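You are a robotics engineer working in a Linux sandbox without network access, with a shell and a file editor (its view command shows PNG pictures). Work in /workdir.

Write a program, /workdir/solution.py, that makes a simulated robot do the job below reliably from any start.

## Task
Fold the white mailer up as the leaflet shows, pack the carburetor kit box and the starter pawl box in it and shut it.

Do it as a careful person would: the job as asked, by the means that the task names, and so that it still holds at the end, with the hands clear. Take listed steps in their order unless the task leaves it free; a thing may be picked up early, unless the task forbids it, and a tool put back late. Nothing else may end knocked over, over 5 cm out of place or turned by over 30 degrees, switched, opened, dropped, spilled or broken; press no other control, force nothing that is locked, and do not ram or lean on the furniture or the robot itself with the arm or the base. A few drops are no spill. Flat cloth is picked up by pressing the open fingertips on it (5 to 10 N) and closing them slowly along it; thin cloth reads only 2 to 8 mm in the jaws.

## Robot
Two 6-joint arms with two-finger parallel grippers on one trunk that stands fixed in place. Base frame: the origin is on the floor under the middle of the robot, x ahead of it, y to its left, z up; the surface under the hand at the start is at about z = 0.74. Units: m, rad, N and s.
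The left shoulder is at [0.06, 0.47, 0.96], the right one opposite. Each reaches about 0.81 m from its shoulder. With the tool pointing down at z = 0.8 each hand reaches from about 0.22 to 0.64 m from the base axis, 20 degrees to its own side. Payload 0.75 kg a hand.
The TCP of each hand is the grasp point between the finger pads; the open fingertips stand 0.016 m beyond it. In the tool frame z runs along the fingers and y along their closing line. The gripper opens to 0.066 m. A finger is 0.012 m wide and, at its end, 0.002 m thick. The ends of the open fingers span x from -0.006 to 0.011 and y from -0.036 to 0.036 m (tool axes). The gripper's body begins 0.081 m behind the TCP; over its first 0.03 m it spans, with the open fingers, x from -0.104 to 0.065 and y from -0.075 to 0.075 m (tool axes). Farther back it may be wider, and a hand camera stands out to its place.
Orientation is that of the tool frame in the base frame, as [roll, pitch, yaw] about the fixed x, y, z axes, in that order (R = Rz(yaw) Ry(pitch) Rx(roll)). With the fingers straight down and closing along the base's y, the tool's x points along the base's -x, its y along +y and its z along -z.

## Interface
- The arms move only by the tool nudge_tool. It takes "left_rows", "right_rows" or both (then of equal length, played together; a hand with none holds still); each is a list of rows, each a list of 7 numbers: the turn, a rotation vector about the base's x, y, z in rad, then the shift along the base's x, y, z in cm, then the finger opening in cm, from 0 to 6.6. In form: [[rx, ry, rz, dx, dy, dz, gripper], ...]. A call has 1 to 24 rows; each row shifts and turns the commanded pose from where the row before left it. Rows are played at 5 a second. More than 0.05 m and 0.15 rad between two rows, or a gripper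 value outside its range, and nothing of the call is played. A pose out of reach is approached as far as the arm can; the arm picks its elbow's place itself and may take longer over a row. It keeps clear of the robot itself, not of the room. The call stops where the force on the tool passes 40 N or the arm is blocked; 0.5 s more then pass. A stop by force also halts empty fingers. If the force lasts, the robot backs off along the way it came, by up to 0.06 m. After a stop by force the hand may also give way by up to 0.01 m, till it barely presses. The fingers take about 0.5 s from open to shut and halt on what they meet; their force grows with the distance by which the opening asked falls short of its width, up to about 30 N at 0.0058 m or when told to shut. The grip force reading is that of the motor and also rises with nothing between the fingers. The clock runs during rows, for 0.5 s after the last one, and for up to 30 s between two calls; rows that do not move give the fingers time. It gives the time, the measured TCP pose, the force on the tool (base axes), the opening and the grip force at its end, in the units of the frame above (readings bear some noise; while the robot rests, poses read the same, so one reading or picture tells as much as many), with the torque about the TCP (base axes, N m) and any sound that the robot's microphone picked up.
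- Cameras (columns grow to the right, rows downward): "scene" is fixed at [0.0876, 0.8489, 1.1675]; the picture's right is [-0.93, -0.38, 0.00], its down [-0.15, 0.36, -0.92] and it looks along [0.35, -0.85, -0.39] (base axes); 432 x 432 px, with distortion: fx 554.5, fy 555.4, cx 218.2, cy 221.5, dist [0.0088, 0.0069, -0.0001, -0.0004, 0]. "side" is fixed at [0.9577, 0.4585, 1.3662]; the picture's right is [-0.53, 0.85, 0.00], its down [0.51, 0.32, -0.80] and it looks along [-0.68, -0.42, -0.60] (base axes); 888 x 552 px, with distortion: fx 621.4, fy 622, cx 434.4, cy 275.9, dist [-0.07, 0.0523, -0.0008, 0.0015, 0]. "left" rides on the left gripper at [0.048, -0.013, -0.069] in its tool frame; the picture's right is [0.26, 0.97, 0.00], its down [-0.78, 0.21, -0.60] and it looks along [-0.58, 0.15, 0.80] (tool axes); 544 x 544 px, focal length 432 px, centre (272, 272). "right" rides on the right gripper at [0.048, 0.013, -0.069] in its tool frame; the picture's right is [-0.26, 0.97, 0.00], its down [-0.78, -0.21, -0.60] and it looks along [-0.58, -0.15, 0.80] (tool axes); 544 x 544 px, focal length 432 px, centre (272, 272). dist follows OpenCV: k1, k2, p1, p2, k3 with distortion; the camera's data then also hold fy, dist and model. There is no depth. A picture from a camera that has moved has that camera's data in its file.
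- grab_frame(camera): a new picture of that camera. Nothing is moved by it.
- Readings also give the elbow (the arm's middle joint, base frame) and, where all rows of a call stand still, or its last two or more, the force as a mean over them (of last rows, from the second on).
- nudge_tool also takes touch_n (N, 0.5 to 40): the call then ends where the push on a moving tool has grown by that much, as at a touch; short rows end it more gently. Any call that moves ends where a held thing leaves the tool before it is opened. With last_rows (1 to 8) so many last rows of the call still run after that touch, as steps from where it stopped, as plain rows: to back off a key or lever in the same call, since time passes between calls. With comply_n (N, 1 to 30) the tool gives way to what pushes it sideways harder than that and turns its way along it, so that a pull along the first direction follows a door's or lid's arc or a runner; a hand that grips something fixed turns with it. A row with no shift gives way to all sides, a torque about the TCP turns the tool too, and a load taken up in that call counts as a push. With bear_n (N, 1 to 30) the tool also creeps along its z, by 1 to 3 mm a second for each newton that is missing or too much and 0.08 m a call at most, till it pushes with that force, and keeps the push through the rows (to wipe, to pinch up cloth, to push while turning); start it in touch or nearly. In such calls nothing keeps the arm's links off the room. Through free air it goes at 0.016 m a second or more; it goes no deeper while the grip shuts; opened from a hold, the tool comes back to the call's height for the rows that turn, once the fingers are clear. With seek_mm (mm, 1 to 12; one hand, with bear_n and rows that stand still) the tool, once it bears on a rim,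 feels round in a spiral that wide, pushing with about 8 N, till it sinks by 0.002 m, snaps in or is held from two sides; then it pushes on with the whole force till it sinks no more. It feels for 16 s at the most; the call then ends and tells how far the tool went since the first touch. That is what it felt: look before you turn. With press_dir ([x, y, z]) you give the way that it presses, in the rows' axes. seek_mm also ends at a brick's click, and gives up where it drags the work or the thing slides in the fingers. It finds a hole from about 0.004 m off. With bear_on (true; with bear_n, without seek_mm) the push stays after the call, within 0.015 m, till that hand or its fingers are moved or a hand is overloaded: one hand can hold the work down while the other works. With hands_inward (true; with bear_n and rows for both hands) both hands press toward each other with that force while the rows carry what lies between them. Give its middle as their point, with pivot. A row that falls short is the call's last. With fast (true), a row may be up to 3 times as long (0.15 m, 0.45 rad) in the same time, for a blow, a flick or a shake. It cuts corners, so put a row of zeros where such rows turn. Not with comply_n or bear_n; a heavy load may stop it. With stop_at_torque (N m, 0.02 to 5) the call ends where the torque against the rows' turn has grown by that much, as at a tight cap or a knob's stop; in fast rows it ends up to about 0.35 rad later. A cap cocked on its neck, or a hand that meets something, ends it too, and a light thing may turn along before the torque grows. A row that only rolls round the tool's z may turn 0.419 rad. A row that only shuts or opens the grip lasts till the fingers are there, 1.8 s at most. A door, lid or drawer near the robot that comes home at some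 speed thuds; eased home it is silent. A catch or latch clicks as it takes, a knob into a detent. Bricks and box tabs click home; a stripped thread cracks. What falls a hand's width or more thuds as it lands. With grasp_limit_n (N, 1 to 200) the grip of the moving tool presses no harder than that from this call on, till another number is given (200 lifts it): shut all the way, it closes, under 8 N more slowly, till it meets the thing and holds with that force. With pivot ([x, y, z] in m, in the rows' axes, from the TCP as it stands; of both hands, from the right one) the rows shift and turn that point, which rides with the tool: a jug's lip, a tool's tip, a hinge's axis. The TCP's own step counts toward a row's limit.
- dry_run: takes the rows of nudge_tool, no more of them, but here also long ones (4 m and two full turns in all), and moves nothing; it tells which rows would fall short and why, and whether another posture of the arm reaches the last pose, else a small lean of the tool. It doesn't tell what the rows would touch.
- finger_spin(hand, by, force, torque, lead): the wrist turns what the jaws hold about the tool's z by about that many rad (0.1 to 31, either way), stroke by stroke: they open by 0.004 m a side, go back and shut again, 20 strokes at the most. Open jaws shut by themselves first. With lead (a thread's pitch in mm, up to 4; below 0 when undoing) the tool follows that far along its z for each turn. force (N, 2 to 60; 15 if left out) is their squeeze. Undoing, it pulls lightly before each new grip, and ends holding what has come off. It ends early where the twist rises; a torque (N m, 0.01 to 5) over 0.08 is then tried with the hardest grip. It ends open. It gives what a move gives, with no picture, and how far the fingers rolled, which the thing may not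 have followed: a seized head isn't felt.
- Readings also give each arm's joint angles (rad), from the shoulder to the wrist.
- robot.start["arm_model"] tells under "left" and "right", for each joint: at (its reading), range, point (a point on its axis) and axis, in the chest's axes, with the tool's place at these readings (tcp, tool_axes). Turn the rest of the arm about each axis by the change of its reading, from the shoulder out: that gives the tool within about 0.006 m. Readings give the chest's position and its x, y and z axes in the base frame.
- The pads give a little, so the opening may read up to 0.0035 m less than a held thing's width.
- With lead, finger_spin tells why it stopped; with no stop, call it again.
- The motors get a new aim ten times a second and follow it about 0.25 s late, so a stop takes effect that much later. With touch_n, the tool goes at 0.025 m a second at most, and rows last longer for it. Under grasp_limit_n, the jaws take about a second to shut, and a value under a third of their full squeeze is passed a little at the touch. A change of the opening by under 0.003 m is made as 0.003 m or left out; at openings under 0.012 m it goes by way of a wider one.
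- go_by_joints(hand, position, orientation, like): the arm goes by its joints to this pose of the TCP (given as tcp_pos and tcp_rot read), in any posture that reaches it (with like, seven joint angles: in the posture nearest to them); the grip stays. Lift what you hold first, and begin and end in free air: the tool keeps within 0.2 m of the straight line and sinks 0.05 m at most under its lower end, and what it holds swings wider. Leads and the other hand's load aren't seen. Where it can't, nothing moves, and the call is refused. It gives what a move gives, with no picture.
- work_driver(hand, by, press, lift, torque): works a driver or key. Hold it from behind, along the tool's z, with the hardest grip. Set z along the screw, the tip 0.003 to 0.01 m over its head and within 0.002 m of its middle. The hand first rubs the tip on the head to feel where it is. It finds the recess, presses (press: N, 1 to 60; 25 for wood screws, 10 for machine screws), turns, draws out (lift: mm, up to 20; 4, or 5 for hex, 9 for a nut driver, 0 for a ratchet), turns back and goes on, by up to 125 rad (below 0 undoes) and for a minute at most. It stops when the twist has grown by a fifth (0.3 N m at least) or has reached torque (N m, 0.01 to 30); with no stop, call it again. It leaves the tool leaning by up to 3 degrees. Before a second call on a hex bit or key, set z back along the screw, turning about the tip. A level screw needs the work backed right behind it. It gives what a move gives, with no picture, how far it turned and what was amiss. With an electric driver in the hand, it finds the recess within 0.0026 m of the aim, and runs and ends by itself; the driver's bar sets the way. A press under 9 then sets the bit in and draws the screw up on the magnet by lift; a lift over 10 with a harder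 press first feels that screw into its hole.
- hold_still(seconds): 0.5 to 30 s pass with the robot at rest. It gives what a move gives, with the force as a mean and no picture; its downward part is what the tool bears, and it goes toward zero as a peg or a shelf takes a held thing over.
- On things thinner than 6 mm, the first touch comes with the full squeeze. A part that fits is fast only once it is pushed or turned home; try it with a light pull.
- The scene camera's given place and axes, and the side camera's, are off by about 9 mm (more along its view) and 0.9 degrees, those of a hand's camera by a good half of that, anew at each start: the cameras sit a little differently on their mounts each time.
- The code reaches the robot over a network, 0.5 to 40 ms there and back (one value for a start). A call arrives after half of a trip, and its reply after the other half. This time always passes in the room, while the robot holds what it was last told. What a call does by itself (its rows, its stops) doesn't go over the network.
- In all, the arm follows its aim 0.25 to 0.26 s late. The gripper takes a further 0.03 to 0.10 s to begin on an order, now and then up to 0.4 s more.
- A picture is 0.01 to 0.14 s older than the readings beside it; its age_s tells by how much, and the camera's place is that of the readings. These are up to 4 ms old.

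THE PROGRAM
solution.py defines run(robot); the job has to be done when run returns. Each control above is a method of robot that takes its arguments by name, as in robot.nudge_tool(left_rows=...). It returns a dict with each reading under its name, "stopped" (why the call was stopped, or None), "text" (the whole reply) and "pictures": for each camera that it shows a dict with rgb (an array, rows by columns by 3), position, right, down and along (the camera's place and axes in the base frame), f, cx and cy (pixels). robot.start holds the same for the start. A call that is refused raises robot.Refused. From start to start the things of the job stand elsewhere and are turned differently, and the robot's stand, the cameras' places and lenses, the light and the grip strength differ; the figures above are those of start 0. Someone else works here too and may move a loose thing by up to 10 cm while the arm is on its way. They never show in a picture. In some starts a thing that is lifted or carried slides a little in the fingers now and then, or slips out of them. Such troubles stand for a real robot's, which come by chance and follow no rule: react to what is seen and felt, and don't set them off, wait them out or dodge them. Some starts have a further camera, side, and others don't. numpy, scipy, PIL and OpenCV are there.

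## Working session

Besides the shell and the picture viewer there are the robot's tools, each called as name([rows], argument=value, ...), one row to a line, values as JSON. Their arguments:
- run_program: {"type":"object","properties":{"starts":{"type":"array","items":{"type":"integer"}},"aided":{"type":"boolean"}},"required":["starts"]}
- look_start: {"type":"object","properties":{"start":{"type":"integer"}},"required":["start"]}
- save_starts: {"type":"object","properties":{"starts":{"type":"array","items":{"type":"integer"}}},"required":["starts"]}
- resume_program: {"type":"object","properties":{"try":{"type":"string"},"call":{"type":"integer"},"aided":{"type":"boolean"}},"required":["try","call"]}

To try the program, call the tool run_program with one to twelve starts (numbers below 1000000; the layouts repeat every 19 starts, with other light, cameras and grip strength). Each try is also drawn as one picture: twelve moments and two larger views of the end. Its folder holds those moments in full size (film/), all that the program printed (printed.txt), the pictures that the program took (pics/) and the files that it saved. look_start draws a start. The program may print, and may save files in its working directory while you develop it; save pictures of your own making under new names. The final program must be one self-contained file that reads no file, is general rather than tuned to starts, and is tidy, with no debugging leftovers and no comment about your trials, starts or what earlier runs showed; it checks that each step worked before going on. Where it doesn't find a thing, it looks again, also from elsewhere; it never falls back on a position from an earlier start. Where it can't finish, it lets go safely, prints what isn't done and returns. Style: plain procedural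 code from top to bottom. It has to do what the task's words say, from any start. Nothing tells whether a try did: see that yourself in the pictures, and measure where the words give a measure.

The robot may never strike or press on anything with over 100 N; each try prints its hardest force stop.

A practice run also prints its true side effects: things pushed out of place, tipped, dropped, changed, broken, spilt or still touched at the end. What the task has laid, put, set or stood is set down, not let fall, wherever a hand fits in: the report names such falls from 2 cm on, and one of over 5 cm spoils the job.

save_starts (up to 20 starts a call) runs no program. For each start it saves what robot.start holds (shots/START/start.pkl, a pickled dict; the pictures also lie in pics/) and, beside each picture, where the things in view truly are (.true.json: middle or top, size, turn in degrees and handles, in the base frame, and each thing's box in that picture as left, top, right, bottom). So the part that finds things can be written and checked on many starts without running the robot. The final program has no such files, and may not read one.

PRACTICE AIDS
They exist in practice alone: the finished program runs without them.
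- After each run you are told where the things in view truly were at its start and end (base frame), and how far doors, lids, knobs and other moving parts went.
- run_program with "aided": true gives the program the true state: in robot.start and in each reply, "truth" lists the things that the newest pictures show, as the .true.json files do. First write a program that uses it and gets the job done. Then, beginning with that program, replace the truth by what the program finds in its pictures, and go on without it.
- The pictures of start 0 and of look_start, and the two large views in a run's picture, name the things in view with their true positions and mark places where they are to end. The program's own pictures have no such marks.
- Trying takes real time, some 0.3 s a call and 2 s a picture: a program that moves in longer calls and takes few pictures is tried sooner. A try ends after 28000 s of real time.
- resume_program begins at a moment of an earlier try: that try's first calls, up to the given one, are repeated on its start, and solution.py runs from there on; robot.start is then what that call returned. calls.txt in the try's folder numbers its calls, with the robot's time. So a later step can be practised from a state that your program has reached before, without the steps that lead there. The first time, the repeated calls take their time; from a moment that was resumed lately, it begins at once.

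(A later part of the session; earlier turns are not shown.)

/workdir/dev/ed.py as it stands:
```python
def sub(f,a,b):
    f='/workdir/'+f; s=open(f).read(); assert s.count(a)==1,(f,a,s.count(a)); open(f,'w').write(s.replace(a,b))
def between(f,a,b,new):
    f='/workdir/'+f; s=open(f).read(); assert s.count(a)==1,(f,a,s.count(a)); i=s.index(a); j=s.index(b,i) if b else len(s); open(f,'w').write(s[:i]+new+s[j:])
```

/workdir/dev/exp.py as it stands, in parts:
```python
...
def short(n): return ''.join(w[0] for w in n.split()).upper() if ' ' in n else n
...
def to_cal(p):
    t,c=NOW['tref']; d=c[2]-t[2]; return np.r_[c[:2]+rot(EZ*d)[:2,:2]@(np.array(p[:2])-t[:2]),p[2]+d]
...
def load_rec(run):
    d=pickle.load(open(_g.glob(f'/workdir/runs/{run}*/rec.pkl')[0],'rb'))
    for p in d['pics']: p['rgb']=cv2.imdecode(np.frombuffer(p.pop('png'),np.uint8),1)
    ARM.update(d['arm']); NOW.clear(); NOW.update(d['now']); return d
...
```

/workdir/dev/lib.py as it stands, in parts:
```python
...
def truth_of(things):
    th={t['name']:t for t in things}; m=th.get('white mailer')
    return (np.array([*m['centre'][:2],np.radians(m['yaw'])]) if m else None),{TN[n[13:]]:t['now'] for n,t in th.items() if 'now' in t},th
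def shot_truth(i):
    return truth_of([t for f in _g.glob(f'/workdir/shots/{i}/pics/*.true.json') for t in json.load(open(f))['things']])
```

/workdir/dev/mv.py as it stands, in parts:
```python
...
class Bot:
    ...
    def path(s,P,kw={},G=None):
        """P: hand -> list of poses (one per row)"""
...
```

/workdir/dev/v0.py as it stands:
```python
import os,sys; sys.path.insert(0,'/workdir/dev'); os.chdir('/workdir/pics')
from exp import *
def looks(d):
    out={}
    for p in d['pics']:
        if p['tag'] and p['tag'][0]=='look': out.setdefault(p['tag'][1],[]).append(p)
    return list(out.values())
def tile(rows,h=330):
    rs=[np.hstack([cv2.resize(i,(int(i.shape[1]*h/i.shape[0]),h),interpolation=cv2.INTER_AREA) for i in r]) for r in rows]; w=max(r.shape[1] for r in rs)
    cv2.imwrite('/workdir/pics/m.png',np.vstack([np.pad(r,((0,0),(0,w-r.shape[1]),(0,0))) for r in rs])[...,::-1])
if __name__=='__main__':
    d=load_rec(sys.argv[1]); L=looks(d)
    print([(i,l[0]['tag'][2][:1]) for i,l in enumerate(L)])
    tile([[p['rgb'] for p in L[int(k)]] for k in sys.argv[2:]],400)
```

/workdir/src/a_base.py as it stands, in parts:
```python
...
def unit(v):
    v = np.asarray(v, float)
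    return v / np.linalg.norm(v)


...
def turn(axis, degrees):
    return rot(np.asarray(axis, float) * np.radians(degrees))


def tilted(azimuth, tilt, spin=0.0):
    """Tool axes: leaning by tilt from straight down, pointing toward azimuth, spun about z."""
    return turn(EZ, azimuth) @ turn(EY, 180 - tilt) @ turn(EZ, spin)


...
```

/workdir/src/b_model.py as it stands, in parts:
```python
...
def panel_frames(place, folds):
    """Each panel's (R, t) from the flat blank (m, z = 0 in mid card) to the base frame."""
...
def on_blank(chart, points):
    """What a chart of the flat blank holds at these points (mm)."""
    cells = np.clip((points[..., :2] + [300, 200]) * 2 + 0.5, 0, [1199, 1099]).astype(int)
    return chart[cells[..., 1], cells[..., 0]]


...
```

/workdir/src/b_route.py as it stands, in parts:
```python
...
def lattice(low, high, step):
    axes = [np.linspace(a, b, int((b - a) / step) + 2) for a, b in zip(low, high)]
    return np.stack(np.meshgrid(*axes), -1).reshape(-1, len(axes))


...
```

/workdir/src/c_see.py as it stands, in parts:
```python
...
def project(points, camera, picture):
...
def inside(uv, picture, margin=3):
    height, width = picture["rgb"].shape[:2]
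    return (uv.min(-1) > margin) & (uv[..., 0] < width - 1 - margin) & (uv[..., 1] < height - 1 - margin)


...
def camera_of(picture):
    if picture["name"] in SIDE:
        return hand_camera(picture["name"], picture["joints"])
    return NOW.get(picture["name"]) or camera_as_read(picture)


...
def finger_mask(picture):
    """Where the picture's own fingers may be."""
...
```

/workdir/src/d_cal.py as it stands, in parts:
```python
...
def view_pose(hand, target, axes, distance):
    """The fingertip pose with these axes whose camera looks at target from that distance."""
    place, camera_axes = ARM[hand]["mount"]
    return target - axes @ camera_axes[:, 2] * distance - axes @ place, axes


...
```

View /workdir/pics/m.png

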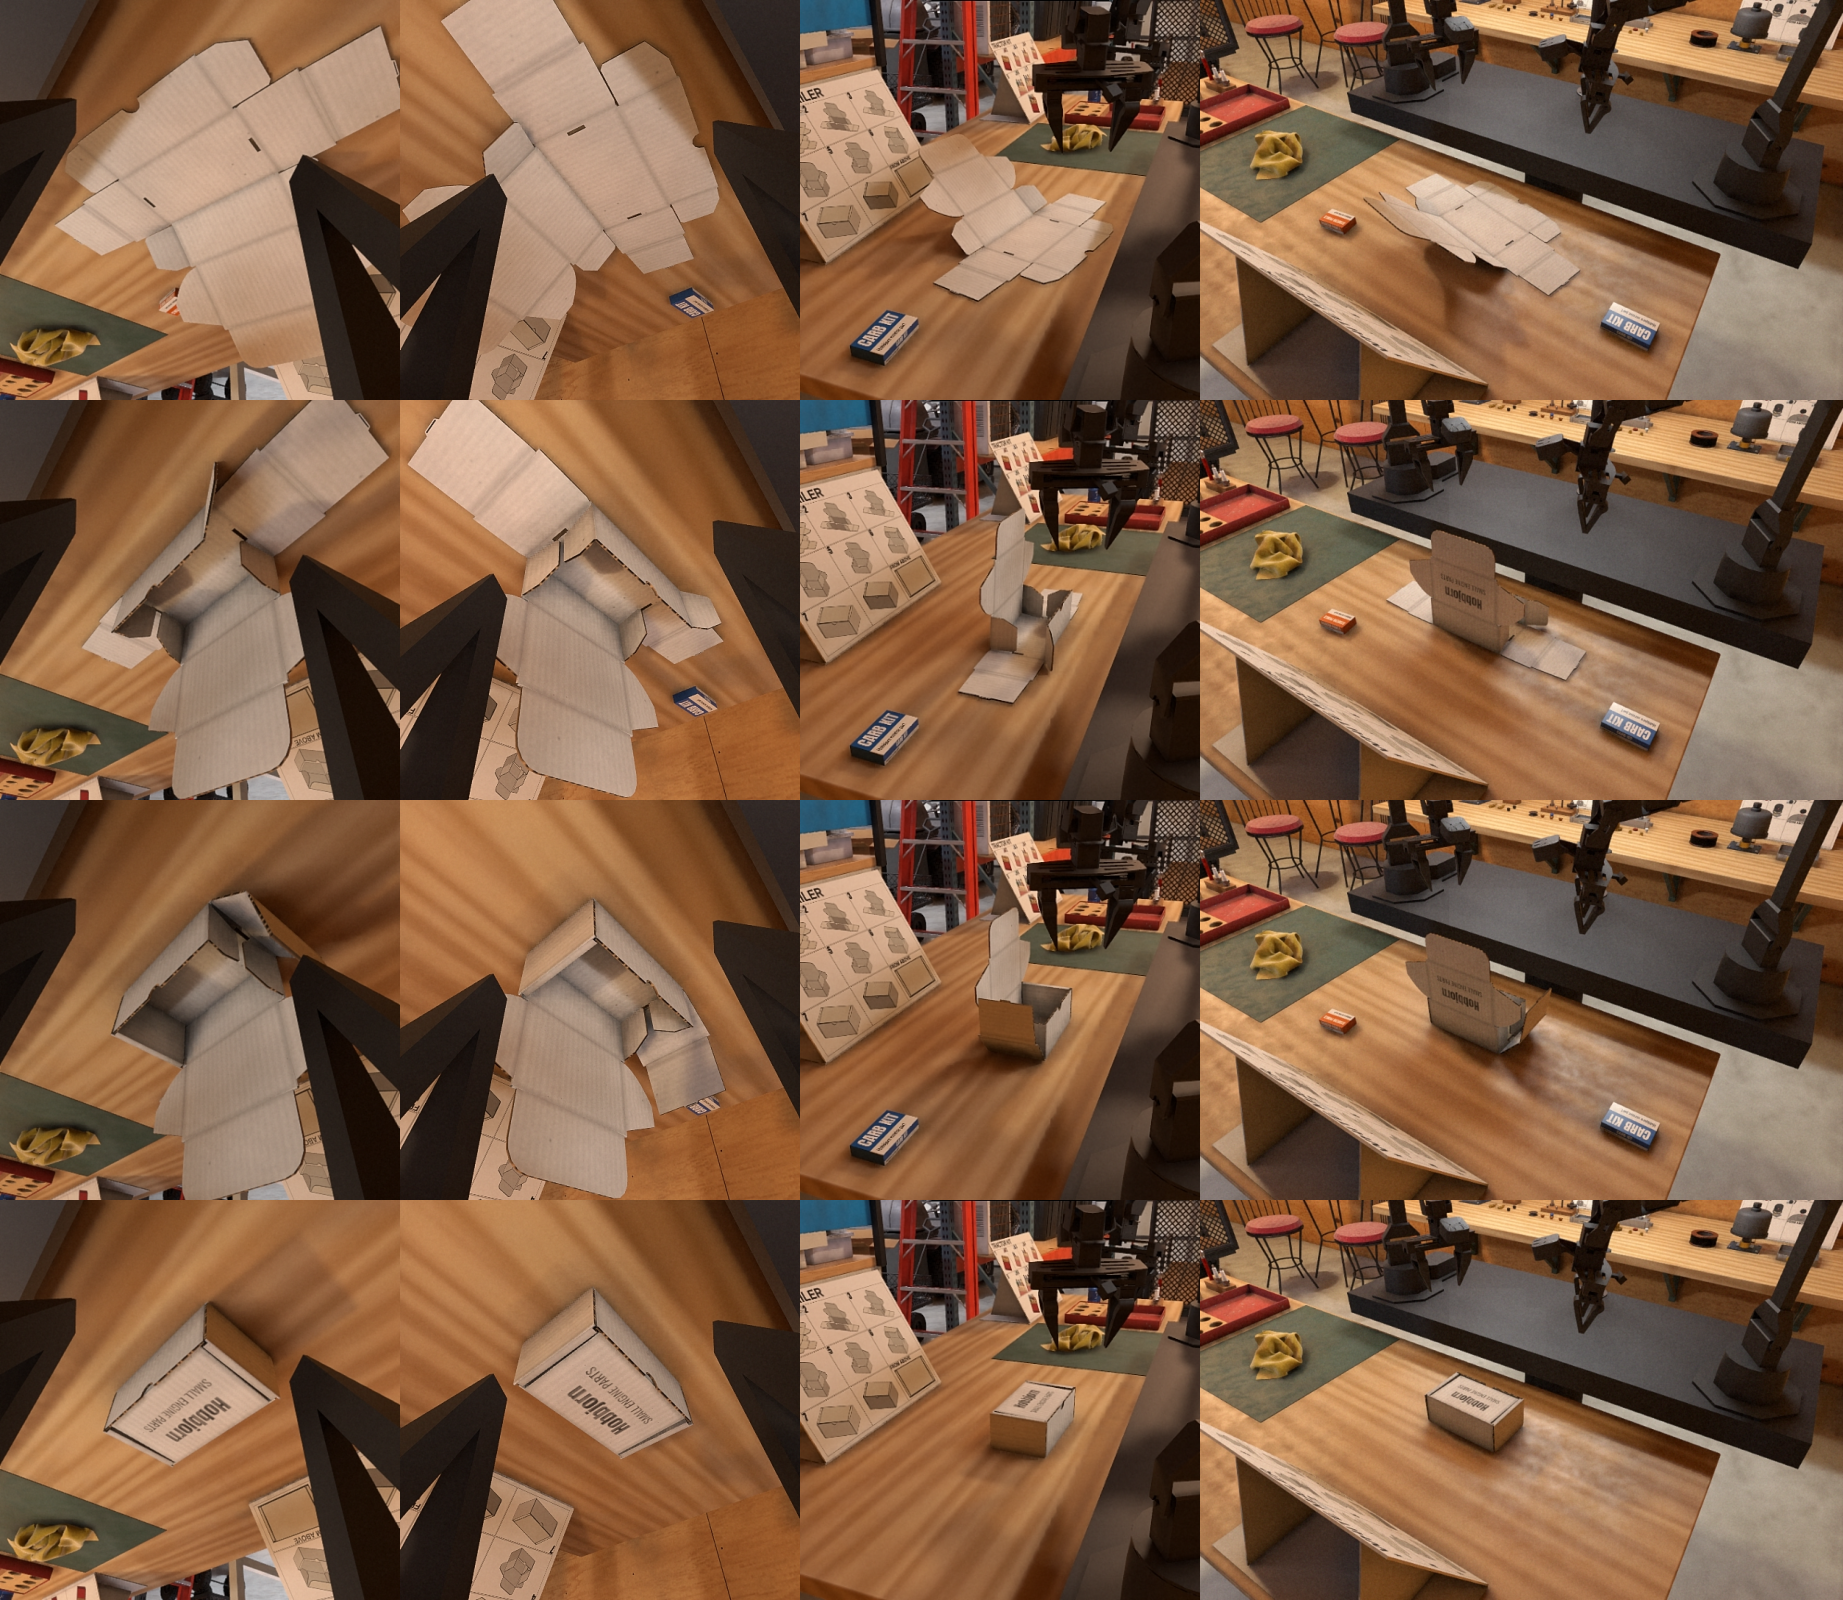

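```bash
cd /workdir; cat > src/e_look.py <<'E'


# ---------------------------------------------------------------- edges in pictures

def edge_view(picture):
    """A picture made ready for fitting: its camera, its slopes, and how edge-like each pixel is in eight directions."""
    rgb = picture["rgb"].astype(np.float32)
    logs = cv2.GaussianBlur(np.log(rgb[..., ::2] + 15), (0, 0), 0.9)
    slopes = [cv2.Sobel(logs, -1, 1, 0) / 8, cv2.Sobel(logs, -1, 0, 1) / 8]
    dark = cv2.morphologyEx((cv2.blur(rgb.max(2), (3, 3)) < 48).astype(np.uint8), cv2.MORPH_OPEN, np.ones((7, 7)))
    hidden = finger_mask(picture) | cv2.dilate(dark, np.ones((7, 7))) * (picture["name"] in FIXED)
    total = (slopes[0] ** 2 + slopes[1] ** 2).sum(2)
    fine, coarse = [], []
    for angle in np.arange(8) * np.pi / 8:
        power = ((slopes[0] * np.cos(angle) + slopes[1] * np.sin(angle)) ** 2).sum(2)
        edge = power / (power + 0.05 ** 2) * (power / (total + 1e-9)) ** 6 * (hidden == 0)
        edge = cv2.GaussianBlur(edge, (0, 0), 0.8)
        fine.append(cv2.GaussianBlur(cv2.dilate(edge, np.ones((3, 3))), (0, 0), 1.0))
        coarse.append(cv2.GaussianBlur(cv2.dilate(edge, np.ones((7, 7))), (0, 0), 2.5))
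    return dict(picture=picture, camera=camera_of(picture), slopes=slopes, hidden=hidden, charts=np.array([fine, coarse]))


def in_view(view, points, tangents):
    """Where edge points fall in a picture, the edges' normals there, and whether the picture shows that place."""
    uv = project(points, view["camera"], view["picture"])
    along = project(points + tangents * 1e-3, view["camera"], view["picture"]) - uv
    normals = along[..., ::-1] * [1, -1] / (np.linalg.norm(along, axis=-1, keepdims=True) + 1e-9)
    shown = inside(uv, view["picture"], 4)
    cells = np.round(uv * shown[..., None]).astype(int)
    return uv, normals, shown & (view["hidden"][cells[..., 1], cells[..., 0]] == 0)


def support(view, points, tangents, level=0):
    """For each edge point: how edge-like the picture is there, whether it is shown, and a number for its pixel cell."""
    uv, normals, shown = in_view(view, points, tangents)
    u, v = np.moveaxis(np.round(uv * shown[..., None]).astype(int), -1, 0)
    way = np.round(np.arctan2(normals[..., 1], normals[..., 0]) * 8 / np.pi).astype(int) % 8
    return view["charts"][level][way, v, u], shown, (u // 5 * 1000 + v // 5) * 2 + way // 4


def nearest_steps(view, uv, normals, signs, reach):
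    """The offsets (px) along the normals to the best steps: rising for sign 1, falling for -1, either for 0."""
    s = np.arange(-reach - 1, reach + 1.1, 0.5)
    spots = (uv[:, None] + normals[:, None] * s[:, None]).astype(np.float32)
    slope = sum(cv2.remap(view["slopes"][k], spots, None, cv2.INTER_LINEAR) * normals[:, k, None, None] for k in (0, 1))
    steep = np.linalg.norm(slope, axis=2) * (slope.sum(2) * signs[:, None] >= 0)
    peaks = (steep[:, 1:-1] >= steep[:, :-2]) & (steep[:, 1:-1] > steep[:, 2:])
    best = np.argmax(peaks * np.minimum(steep[:, 1:-1], 0.15) * np.exp(-0.7 * (s[1:-1] / reach) ** 2), axis=1)
    rows = np.arange(len(best))
    before, top, after = (steep[rows, best + k] for k in range(3))
    return s[best + 1] + 0.25 * (after - before) / np.maximum(2 * top - before - after, 1e-6), top * peaks[rows, best]


def refine(views, x, spread, lines, seen_lines, reaches):
    """Move the figures x, and the cameras a little, till a thing's lines lie on the steps in the pictures.

    lines(x) gives points and tangents; seen_lines(view, x) picks (index, sign, weight) for one picture.
    """
    count, prior = len(x), x
    slack = np.array([[0.001] * 3 + [0.003] * 3] * len(views)).ravel()
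    spread, state = np.r_[spread, slack], np.zeros(count + len(slack))
    cameras = [view["camera"] for view in views]

    def moved(k, change):
        return cameras[k][0] + change[:3], rot(change[3:]) @ cameras[k][1]

    for reach in reaches:
        points, tangents = lines(x)
        nudged = np.array([lines(x + step)[0] for step in np.diag(spread[:count] * 0.01)])
        normal, pull = np.eye(len(state)), -state
        for k, view in enumerate(views):
            own = slice(count + 6 * k, count + 6 * k + 6)
            change = (state * spread)[own]
            view["camera"] = moved(k, change)
            index, signs, weights = seen_lines(view, x)
            uv, normals, shown = in_view(view, points[index], tangents[index])
            if not shown.any():
                continue
            offsets, steep = nearest_steps(view, uv * shown[:, None], normals, signs, reach)
            weights = weights * shown * steep ** 2 / (steep ** 2 + 0.04 ** 2) / (1 + (offsets / (0.35 * reach)) ** 2) / 4
            rates = np.zeros((len(state), len(index)))
            rates[:count] = ((project(nudged[:, index], view["camera"], view["picture"]) - uv) * normals).sum(2) * 100
            rates[own] = [((project(points[index], moved(k, change + step), view["picture"]) - uv) * normals).sum(1) * 100
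                          for step in np.diag(spread[own] * 0.01)]
            normal, pull = normal + rates * weights @ rates.T, pull + rates @ (weights * offsets)
        state = state + np.linalg.solve(normal, pull)
        x = prior + (state * spread)[:count]
    for k, view in enumerate(views):
        view["camera"] = cameras[k]
    return x


# ---------------------------------------------------------------- the mailer in pictures

NAMES = list(PANELS)


def panel_edges(step):
    """Points along all cut edges and creases: panel number, place (m), tangent, and whether it is a crease."""
    rows = []
    for number, (parent, point, axis, outline) in enumerate(PANELS.values()):
        for a, b in zip(np.array(outline), np.roll(outline, -1, 0)):
            along, count = unit(b - a), max(round(np.linalg.norm(b - a) / step), 1)
            for p in a + (b - a) * (np.arange(count)[:, None] + 0.5) / count:
                beyond = on_blank(LABELS, p + [along[1], -along[0]])
                other = NAMES[beyond] if beyond < 255 else ""
                if not other or PANELS[other][0] != NAMES[number]:
                    rows.append([number, *p / 1000, 0, *along, 0, other == parent])
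    rows = np.array(rows)
    return rows[:, 0].astype(int), rows[:, 1:4], rows[:, 4:7], rows[:, 7] > 0


EDGE_PANEL, EDGE_POINT, EDGE_WAY, CREASE = panel_edges(5)
EDGE_PARENT = np.array([NAMES.index(panel[0] or "floor") for panel in PANELS.values()])[EDGE_PANEL]


def figures():
    """The mailer's place and its folds as one vector."""
    return np.r_[NOW["place"], [NOW["folds"][name] for name in NAMES[1:]]]


def posed(x):
    """The panels' frames, the edge points and their tangents, for these figures."""
    R, t = map(np.array, zip(*panel_frames(x[:3], dict(zip(NAMES[1:], x[3:]))).values()))
    return (R, t, np.einsum("nij,nj->ni", R[EDGE_PANEL], EDGE_POINT) + t[EDGE_PANEL],
            np.einsum("nij,nj->ni", R[EDGE_PANEL], EDGE_WAY))


def unhidden(camera, R, t, points):
    """Which edge points no panel hides from a camera. Creases count where they are bent toward it."""
    eye = np.einsum("pi,pij->pj", camera[0] - t, R)
    heights = R[:, :, 2] @ points.T - (R[:, :, 2] * t).sum(1)[:, None]
    panel, point = np.nonzero(heights * np.sign(eye[:, 2:]) < -0.001)
    local = np.einsum("ni,nij->nj", points[point] - t[panel], R[panel])
    crossing = local + (eye[panel] - local) * (local[:, 2:] / (local[:, 2:] - eye[panel, 2:]))
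    seen = np.ones(len(points), bool)
    seen[point[on_blank(LABELS, crossing * 1000) == panel]] = False
    bent = (R[EDGE_PANEL, :, 2] * R[EDGE_PARENT, :, 2]).sum(1) < 0.85
    return seen & (~CREASE | bent & (np.minimum(eye[EDGE_PANEL, 2], eye[EDGE_PARENT, 2]) < 0))


def mailer_score(views, x, level=0):
    """How well the pictures bear out these figures: edges that are there count for them, missing ones against."""
    R, t, points, tangents = posed(x)
    score = count = 0
    for view in views:
        seen = unhidden(view["camera"], R, t, points)
        value, shown, cells = support(view, points[seen], tangents[seen], level)
        first = np.unique(cells[shown], return_index=True)[1]
        weights = np.where(CREASE[seen][shown][first], 0.5, 1)
        score, count = score + weights @ (value[shown][first] - 0.3), count + weights.sum()
    return score, count


def mailer_lines(x):
    """Both corner lines of each cut edge, inner face first; for creases the outer corner."""
    R, _, points, tangents = posed(x)
    faces = np.where(CREASE[:, None], (R[EDGE_PANEL, :, 2] + R[EDGE_PARENT, :, 2]) * 0.7, R[EDGE_PANEL, :, 2]) * CARD / 2
    return np.vstack([points + faces, points - faces]), np.vstack([tangents, -tangents])


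def seen_mailer_lines(view, x):
    """A cut edge that faces the camera is a dark band between two steps; any other shows one step."""
    R, t, points, tangents = posed(x)
    seen = unhidden(view["camera"], R, t, points)
    toward = view["camera"][0] - points
    inner = (toward * R[EDGE_PANEL, :, 2]).sum(1) > 0
    width = (toward * np.cross(tangents, R[EDGE_PANEL, :, 2])).sum(1) / (toward ** 2).sum(1) * CARD * view["picture"]["f"]
    band = ~CREASE & (width > 0.8)
    index = np.flatnonzero(np.r_[seen & ~CREASE & (inner | band), seen & (CREASE | ~inner | band)])
    edge = index % len(points)
    return index, np.where(inner == 1, 1, 1)[edge] * band[edge] * 1.0, np.where(CREASE[edge], 0.2, np.where(band[edge], 0.7, 1))


def look_pose(hand):
    target = np.array([np.clip(at(0, 15, 0)[0], 0.33, 0.42), np.clip(at(0, 15, 0)[1], -0.1, 0.1), TABLE + 0.04])
    return view_pose(hand, target, tilted(-64 * SIDE[hand], 8), 0.38)
E
cat > dev/v1.py <<'E'
from v0 import *
def truth_x(l,base):
    pl,f,th=truth_of([t for p in l for t in p['truth']]); NOW['tref']=l[0]['tag'][6]; x=base.copy(); known=np.zeros(len(x),bool)
    if pl is not None: x[:3]=to_cal(pl); x[2]=base[2]+(x[2]-base[2]+np.pi)%(2*np.pi)-np.pi; known[:3]=True
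    for n,v in f.items(): x[2+NAMES.index(n)]=v; known[2+NAMES.index(n)]=True
    return x,known
def setup_look(l):
    tag=l[0]['tag']; NOW.update(place=tag[3].copy(),folds=dict(tag[4]),packed=tag[5]); vs=[]
    for p in l:
        v=edge_view(p); v['camera']=p['cam']; vs.append(v)
    return vs
def draw(v,x,z=2,crop=True):
    im=cv2.resize(v['picture']['rgb'],None,fx=z,fy=z,interpolation=cv2.INTER_CUBIC); P,Tn=mailer_lines(x); i,s,w=seen_mailer_lines(v,x); uv,n,sh=in_view(v,P[i],Tn[i])
    for a,b,c,ww in zip(uv[sh],n[sh],s[sh],w[sh]):
        q=(a+0.5)*z-0.5; col=(0,255,0) if c else (255,0,0) if ww>0.5 else (0,128,255)
        cv2.circle(im,tuple(np.round(q*8).astype(int)),6,col,-1,cv2.LINE_AA,3)
    if crop and sh.any():
        lo=np.maximum(uv[sh].min(0)-15,0).astype(int)*z; hi=(uv[sh].max(0)+15).astype(int)*z; im=im[lo[1]:hi[1],lo[0]:hi[0]]
    return im
if __name__=='__main__':
    d=load_rec(sys.argv[1]); L=looks(d); rows=[]
    for k in sys.argv[2:]:
        l=L[int(k)]; vs=setup_look(l); x,kn=truth_x(l,figures()); rows.append([draw(v,x,3) for v in vs[:3]])
        P,Tn=mailer_lines(x)
        for v in vs:
            i,s,w=seen_mailer_lines(v,x); uv,n,sh=in_view(v,P[i],Tn[i]); m=sh&(s!=0); 
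            sl=sum(cv2.remap(v['slopes'][k],uv[None].astype(np.float32),None,1)[0]*n[:,k,None] for k in(0,1)).sum(1)
            print(v['picture']['name'],m.sum(),np.mean(sl[m]>0),mailer_score([v],x))
    tile(rows,800)
E
cd dev; python v1.py 056_start0 10
```

```text
left 312 0.6858974358974359 (np.float64(86.79501598590502), np.float64(347.0))
right 299 0.6755852842809364 (np.float64(68.1787966215248), np.float64(347.0))
scene 150 0.5933333333333334 (np.float64(41.9636431505898), np.float64(214.0))
side 278 0.5107913669064749 (np.float64(33.38503102468562), np.float64(224.5))
```

View /workdir/pics/m.png

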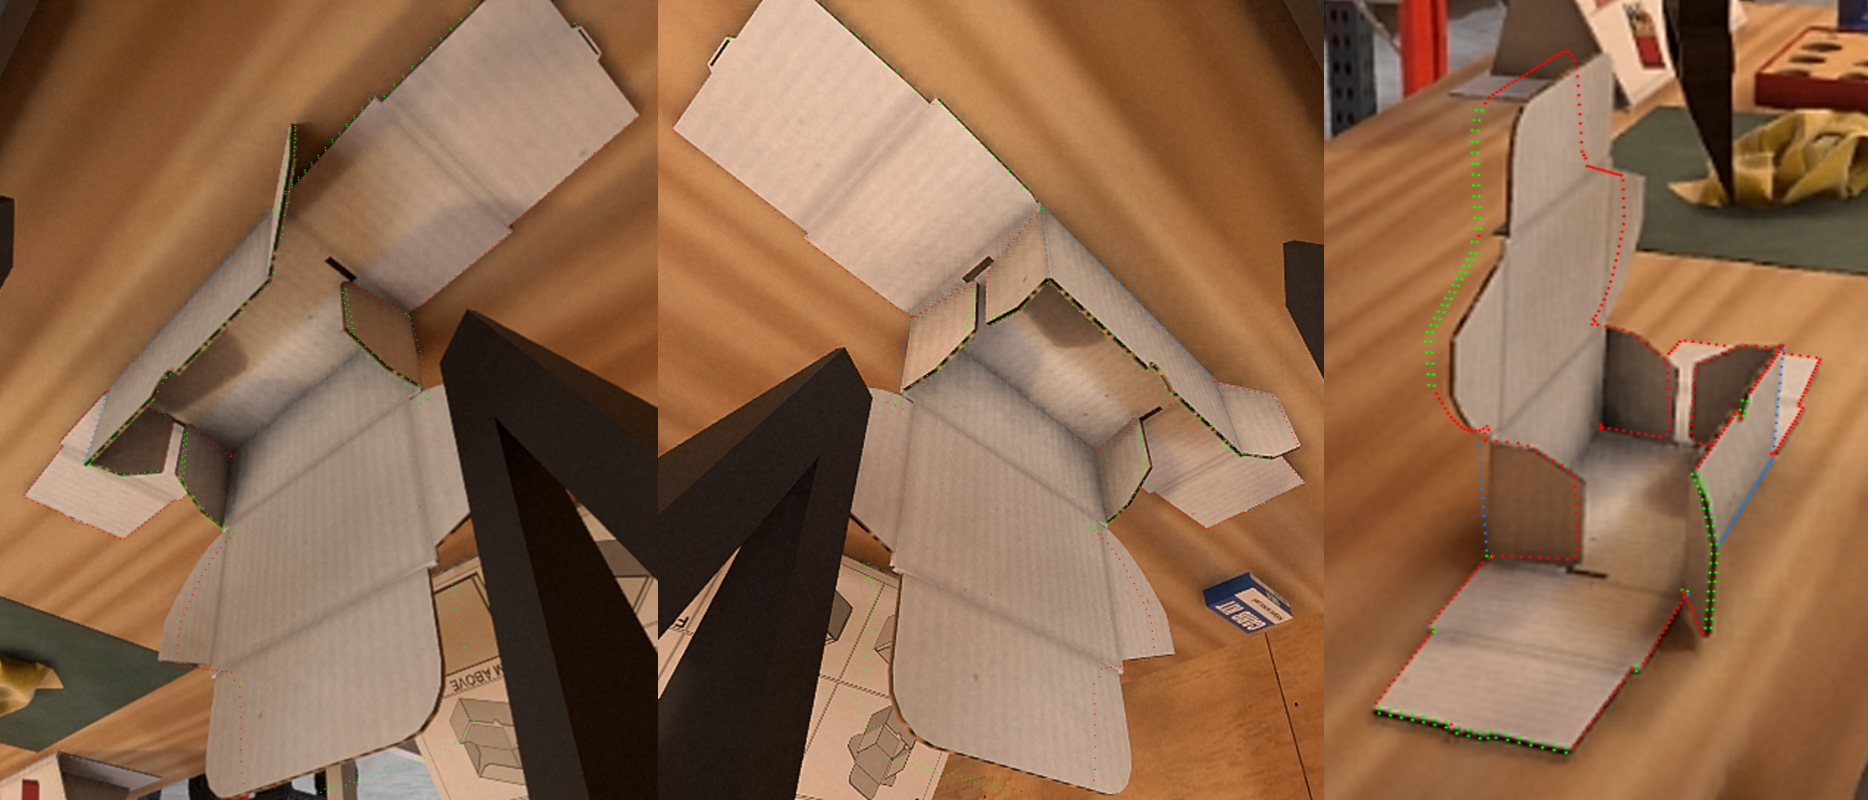

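```bash
cd /workdir/dev; cat > /tmp/e.py <<'E'
from ed import *
sub('src/e_look.py','np.where(inner == 1, 1, 1)[edge] * band[edge] * 1.0','band[edge]')
between('src/e_look.py','def look_pose(hand):',None,'''def best_place(views, x, distance, degrees, sure):
    """The figures with the place that fits the sure edges best, within a distance and a turn."""
    R, t, points, tangents = posed(x)
    shifts = np.pad(lattice([-distance] * 2, [distance] * 2, 0.005), ((0, 0), (0, 1)))
    turns = np.radians(np.linspace(-degrees, degrees, int(degrees) // 2 * 2 + 1))
    scores = np.zeros((len(turns), len(shifts)))
    for view in views:
        picked = np.flatnonzero(unhidden(view["camera"], R, t, points) & sure & ~CREASE)[::2]
        for k, spin in enumerate(rot(EZ * angle) for angle in turns):
            value, shown, _ = support(view, (points[picked] - t[0]) @ spin.T + t[0] + shifts[:, None], tangents[picked] @ spin.T, 1)
            scores[k] += ((value - 0.3) * shown).sum(1)
    k, i = np.unravel_index(scores.argmax(), scores.shape)
    return np.r_[x[:2] + shifts[i, :2], x[2] + turns[k], x[3:]]


def scan_fold(views, x, name, expected, price, level):
    """The figures with the angle of one fold that fits best; leaving the expected angle has a price."""
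    k = NAMES.index(name) + 2
    low, high = {"ear": (-60, 150), "wing": (-24, 150), "flap": (-9, 130)}.get(name.split()[-1], (-3, 115))
    step = 1.5 if name in ("back", "lid") else 3

    def worth(angle):
        return mailer_score(views, np.r_[x[:k], angle, x[k + 1:]], level)[0] - price * min(abs(angle - expected[k]) / 20, 1)

    best = max([x[k], *np.arange(low, high, 2 * step)], key=worth)
    return np.r_[x[:k], max(best + step * np.array([0, -1, 1, -0.5, 0.5]), key=worth), x[k + 1:]]


def lineage(name):
    return [name] + lineage(PANELS[name][0]) if name else []


def fit_mailer(views, expected, doubt, distance, degrees):
    """The mailer's figures as the pictures show them, and the share of its edges that they bear out."""
    sure = np.array([not set(lineage(name)) & set(doubt) for name in NAMES])[EDGE_PANEL]
    free = [name for name in NAMES[1:] if name.split()[0] not in NOW["locked"] or name.split()[-1] in ("outer", "wing")]
    spread = np.r_[0.01, 0.01, 0.1, [8 if name in free else 0.3 for name in NAMES[1:]]]
    x = best_place(views, expected, distance, degrees, sure)
    for level, reaches in ((1, (7, 5, 4)), (0, (4, 3, 2.5, 2))):
        for name in free:
            x = scan_fold(views, x, name, expected, 4 if name in doubt else 10, level)
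        x = refine(views, x, spread, mailer_lines, seen_mailer_lines, reaches)
    score, count = mailer_score(views, x)
    return x, score / max(count, 1) + 0.3


def look_pose(hand):
    target = np.array([np.clip(at(0, 15, 0)[0], 0.33, 0.42), np.clip(at(0, 15, 0)[1], -0.1, 0.1), TABLE + 0.04])
    return view_pose(hand, target, tilted(-64 * SIDE[hand], 8), 0.38)
''')
E
PYTHONPATH=. python /tmp/e.py; cat > v2.py <<'E'
from v1 import *
def locked_of(f): return [h for h in SIDE if f[h+' outer']>85]
if __name__=='__main__':
    d=load_rec(sys.argv[1]); L=looks(d); last=None
    for k,l in enumerate(L):
        if len(sys.argv)>2 and str(k) not in sys.argv[2:]: continue
        t0=time.time(); vs=setup_look(l); e=figures(); NOW['locked']=locked_of(NOW['folds']); tx,kn=truth_x(l,e)
        x,q=fit_mailer(vs,e,l[0]['tag'][2],0.025,8)
        er=x-tx; print(k,short(l[0]['tag'][2][0]) if l[0]['tag'][2] else '-',f'q{q:.2f}',(er[:3]*[1000,1000,57.3]).round(1) if kn[0] else '?',*[f"{short(n)}={tx[3+i]:.0f}{er[3+i]:+.1f}{'' if kn[3+i] else '?'}" for i,n in enumerate(NAMES[1:]) if abs(er[3+i])>(1 if n in('front','back') else 3)],f'{time.time()-t0:.0f}s')
E
OMP_NUM_THREADS=1 python v2.py 056_start0
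```

```text
0 - q0.71 [-1.2 -0.1  0.1] 3s
1 - q0.73 [-1.4 -0.6 -0.1] 3s
2 back q0.68 [0.3 0.4 0.2] back=47-4.4? 3s
3 - q0.68 [0.5 0.6 0.1] back=47-7.1? 3s
4 back q0.67 [ 0.7  0.7 -0.2] back=87+5.2? LBE=-19-7.5? 3s
5 front q0.65 [ 0.3  0.9 -0.5] back=87+4.6? LBE=-19-7.4? 3s
6 front q0.65 [ 0.3  0.6 -0.4] back=87+3.5? LBE=-19-7.6? 4s
7 - q0.68 [ 0.4  0.2 -0.7] back=87+2.2? LBE=-19-7.6? 4s
8 RBE q0.67 [ 0.4  0.8 -0.4] back=87-1.1? LBE=-19-8.0? 4s
9 RFE q0.66 [ 0.3  0.4 -0.4] LBE=-19-8.0? 4s
10 LBE q0.65 [ 0.4 -0.  -0. ] back=87+6.5? 4s
11 LFE q0.65 [ 1.   0.4 -0.6] back=87+5.5? 4s
12 RO q0.62 [-0.2  0.7 -0.1] back=87-1.3? 4s
13 RO q0.62 [0.9 0.2 0.1] back=87+2.6? RFE=89+8.4 RBE=89+9.6 RT=95-4.8 RI=85+5.4 3s
14 LO q0.64 [ 0.6  0.1 -0.1] front=89+1.4? back=87+2.2? LT=31+6.6 LI=1-5.8 3s
15 LO q0.62 [-0.   0.5 -0.2] front=89+1.7? back=87+2.4? LFE=90+9.7 LT=94-3.6 LI=86+4.2 3s
16 - q0.63 [ 0.2  0.9 -0.3] front=89+1.6? back=87+2.7? 3s
17 - q0.64 [ 0.   0.3 -0.1] front=89+1.6? back=87+2.6? 3s
18 flap q0.65 [0.7 1.2 0.1] front=89+1.5? back=87+2.5? 3s
19 RW q0.64 [ 1.2  0.4 -0.5] front=89+1.1? back=87+3.4? 3s
20 LW q0.64 [ 0.5  0.5 -0.7] front=89+1.3? back=87+3.1? 3s
21 lid q0.67 [ 0.7  0.8 -0.2] back=91+1.2 lid=91-3.5 RW=99+16.7 3s
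```

```bash
cd /workdir/dev; export OMP_NUM_THREADS=1; sed -i "s/if abs(er\[3+i\])>(1 if n in('front','back') else 3)\]/if abs(er[3+i])>((1.5 if n in('front','back') else 3) if kn[3+i] else 12) and not(n.split()[0] in NOW['locked'] and n.split()[-1] in('ear','top','inner'))]/" v2.py; (for s in 3 5 9; do python v2.py 056_start$s > /tmp/o$s.txt; done) & (for s in 12 14; do python v2.py 056_start$s > /tmp/o$s.txt; done); wait; for s in 3 5 9 12 14; do echo "== $s"; sed -E 's/ [0-9]s$//; s/  +/ /g' /tmp/o$s.txt | awk '{ if (NF>7 || $0 ~ /=/ || $0 ~ /[2-9]\.[0-9 ]*[] ]/ && $0 ~ /[[ -][2-9]\./ || $3<"q0.55") print }'; done
```

```text
== 3
3 back q0.68 [ 0.3 -0.1 -0.3] LBE=-19-13.1?
4 front q0.65 [0.8 0.6 0.3] LBE=-19-12.6?
5 front q0.67 [ 0.7 -0.1 -0.3] LBE=-19-12.3?
6 - q0.66 [ 0.7 -0.6 -0.1] LBE=-19-12.7?
7 RBE q0.67 [ 1.3 0.1 -0.6] LBE=-19-12.9?
8 RFE q0.66 [ 0.6 -0.2 0.3] LBE=-19-12.9?
13 LO q0.64 [ 0.2 -0.5 -0.2] LT=31+3.6
21 lid q0.25 [-32.7 10.8 -8. ] front=91-3.1 back=91-41.3? lid=48+42.5 flap=85-19.9 LW=99+5.6
22 lid q0.31 [-16.5 8.6 -3.9] front=91+9.0 flap=85+3.1 RW=98-7.3
== 5
0 - q0.12 [28.9 -0.7 32.5] front=0+3.8 LFE=0+3.2 LBE=0-59.1 RFE=0-3.1 RBE=0+48.3 RO=0+54.4
1 - q0.24 [ -6.7 -18.7 9.8] front=0+2.8 flap=0-6.5 LO=0+6.6 RFE=0+62.5 RBE=0+65.8 RO=0+72.6 RT=-0+5.3 RI=0-3.4
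2 - q0.23 [ -2.3 -27.4 9.2] front=0+6.8 back=-0-2.7 LO=0+3.1 RW=0+56.3
3 - q0.40 [ 6.4 -5.7 2.9] front=0+62.3 LI=0-4.4 RFE=0+4.8 RO=0+3.1 RI=0-3.5
4 back q0.43 [ 6.8 0.9 -2.4] front=0+45.6 back=0-2.3 LFE=0+4.3 LO=0+9.8 LT=0-9.6 LI=-0-10.7 RFE=0-5.8 RBE=31-4.7 RT=-0+7.0
9 front q0.65 [-0.5 -0.2 -0.6] LBE=-19-12.1?
10 front q0.67 [-0.7 -0.4 -0.4] LBE=-19-13.2?
11 - q0.68 [-0.3 -0.1 0. ] LBE=-19-12.4?
12 RBE q0.66 [-0.2 0.1 0.2] LBE=-19-12.3?
13 RFE q0.67 [ 0.2 -0.1 0.2] LBE=-19-12.4?
14 RFE q0.66 [-0.1 0.5 0.2] LBE=-19-12.4?
15 RFE q0.66 [0.2 0.3 0.2] LBE=-19-12.5?
== 9
3 back q0.67 [0.4 0.2 0.2] LBE=-19-14.5?
4 front q0.61 [ 0.6 0.4 -0.3] LBE=-19-14.5?
5 front q0.64 [ 0.2 -0.2 -0. ] LBE=-19-14.5?
6 - q0.68 [0.6 0.3 0.1] LBE=-19-13.5? LI=-0+3.3
7 RBE q0.68 [ 0.7 0.1 -0.1] LBE=-19-13.5?
8 RFE q0.68 [ 0.4 -0.5 -0.5] LBE=-19-13.7? LI=-0+3.6
11 RO q0.63 [-0.2 0.2 0.1] RT=30+3.5
12 RO q0.63 [-0.3 0.2 0.4] LT=1-3.1
13 LO q0.63 [ 0.8 -0.3 -0.3] LT=31+5.7 LI=2-5.0
20 lid q0.69 [ 0.4 -0.7 -0.4] LW=99+17.5 RW=99+17.2
== 12
0 - q0.66 [ 0.1 2. -0. ] front=0+1.5
1 - q0.67 [-0.1 1.3 0.5] front=0+1.7
5 back q0.66 [ 1. -0.2 -0.7] LBE=-19-12.4?
6 front q0.66 [ 1.1 -0.3 -0.9] LBE=-19-12.4?
7 front q0.63 [ 1.5 0. -0.1] LBE=-19-12.3?
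8 front q0.65 [ 0.6 0. -0.3] LBE=-19-12.6?
9 - q0.65 [ 0.9 -0.9 -0. ] LBE=-19-12.9?
10 RBE q0.65 [ 0.8 -0.4 -0.3] LBE=-19-12.9?
11 RFE q0.66 [ 1.4 -0.3 -0.9] LBE=-19-12.9?
15 RO q0.63 [ 0.5 -0.2 -0.2] RT=32+5.2 RI=2-4.6
25 lid q0.70 [ 1.3 -0.4 0. ] flap=88+20.4
== 14
0 - q0.17 [-11.4 -39.2 19.6] front=0+9.4 back=-0-4.1 RBE=0-7.4 RO=0+45.2 RT=0+4.8
1 - q0.18 [-56.2 -2.7 16.4] front=0-5.2 back=-0+4.3 lid=0+37.3 LFE=0+3.1 LT=0-9.8 RBE=0+6.4 RO=0+11.8 RT=0+4.2 RW=0+4.3
2 - q0.18 [-49.6 -2.4 22.4] front=-0+70.5 back=-0-10.9 lid=0+15.6? LBE=0-58.7? RBE=0-3.3 RW=0+17.2
9 - q0.67 [ 0.4 -0.6 0.5] LBE=-19-12.7?
10 RBE q0.66 [-0.2 -1. -0.1] LBE=-19-13.0? RI=1+3.3
14 RO q0.63 [ 0.2 -0.8 0.2] RT=31+7.1 RI=2-7.1
16 LO q0.63 [ 0.6 -0.4 -0.4] LT=30+6.1 LI=1-5.0
20 flap q0.64 [ 0.5 -0.3 -0. ]
23 lid q0.68 [ 0.1 -1.1 -0.1] flap=88-3.1
```

```bash
cd /workdir/dev; cat > /tmp/a.py <<'E'
import sys; sys.path.insert(0,'/workdir/dev')
from v0 import *
S=set()
for i in range(19):
    pl,f,th=shot_truth(i); print(i,*[(np.round(np.array(th[n]['centre'][:2])*1000).astype(int).tolist(),int(th[n]['yaw'])) if n in th else None for n in SLOTS],end=' | '); S|={(n,tuple(th[n]['size'])) for n in SLOTS if n in th}
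print(S)
rows=[[],[]]
for r in('056_start3','056_start5','056_start9','056_start12','056_start14'):
    d=load_rec(r)
    for k,n in enumerate(SLOTS):
        ps=[p for p in d['pics'] if p['tag'] and p['tag'][:2]==('box',n)]
        rows[k].append(ps[0]['rgb'])
tile(rows,380)
E
python /tmp/a.py
```

```text
0 ([374, 375], 40) ([335, -190], -77) | 1 ([431, 238], 173) ([581, -306], -151) | 2 ([294, 374], -50) ([336, -328], 4) | 3 ([300, 362], -120) ([444, -213], -9) | 4 ([366, 217], -21) ([389, -343], 124) | 5 ([282, 423], -74) ([509, -82], 118) | 6 ([318, 264], 113) ([304, -409], 29) | 7 ([406, 218], 97) ([347, -477], -130) | 8 ([318, 437], -125) ([359, -214], 37) | 9 ([310, 188], 53) ([446, -242], -144) | 10 ([393, 339], -95) ([290, -161], 96) | 11 ([357, 253], -94) ([298, -362], -132) | 12 ([304, 222], 136) ([353, -355], 171) | 13 ([361, 282], -26) ([402, -329], -90) | 14 ([347, 374], -75) ([367, -269], 48) | 15 ([329, 338], 42) ([292, -367], -39) | 16 ([376, 293], 94) ([339, -313], 2) | 17 ([339, 269], 25) ([465, -356], -77) | 18 ([368, 304], -136) ([395, -408], -46) | {('starter pawl box', (0.065, 0.042, 0.02)), ('carburetor kit box', (0.085, 0.052, 0.018))}Traceback (most recent call last):
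  File "/tmp/a.py", line 12, in <module>
    rows[k].append(ps[0]['rgb'])
                   ~~^^^
IndexError: list index out of range
```

View /workdir/pics/m.png

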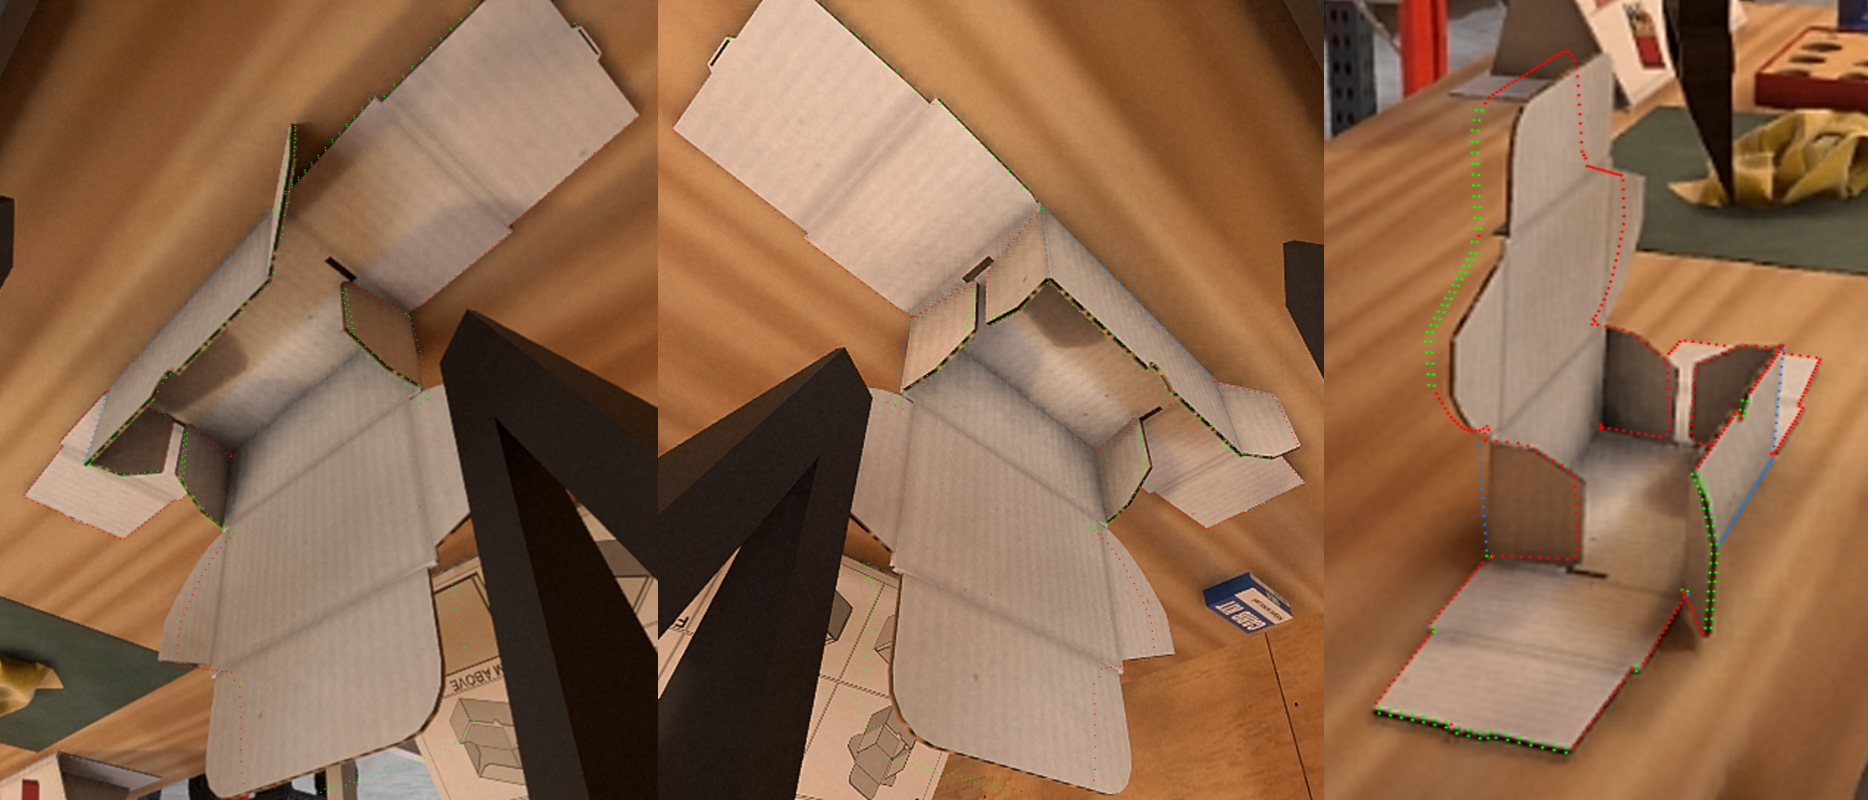

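```bash
cd /workdir/dev; sed -i "s/rows\[k\].append(ps\[0\]\['rgb'\])/rows[k]+=[p['rgb'] for p in ps[:1]]/; s/tile(rows,380)/tile(rows,300)/" /tmp/a.py; python /tmp/a.py >/dev/null
```

```text
(no output)
```

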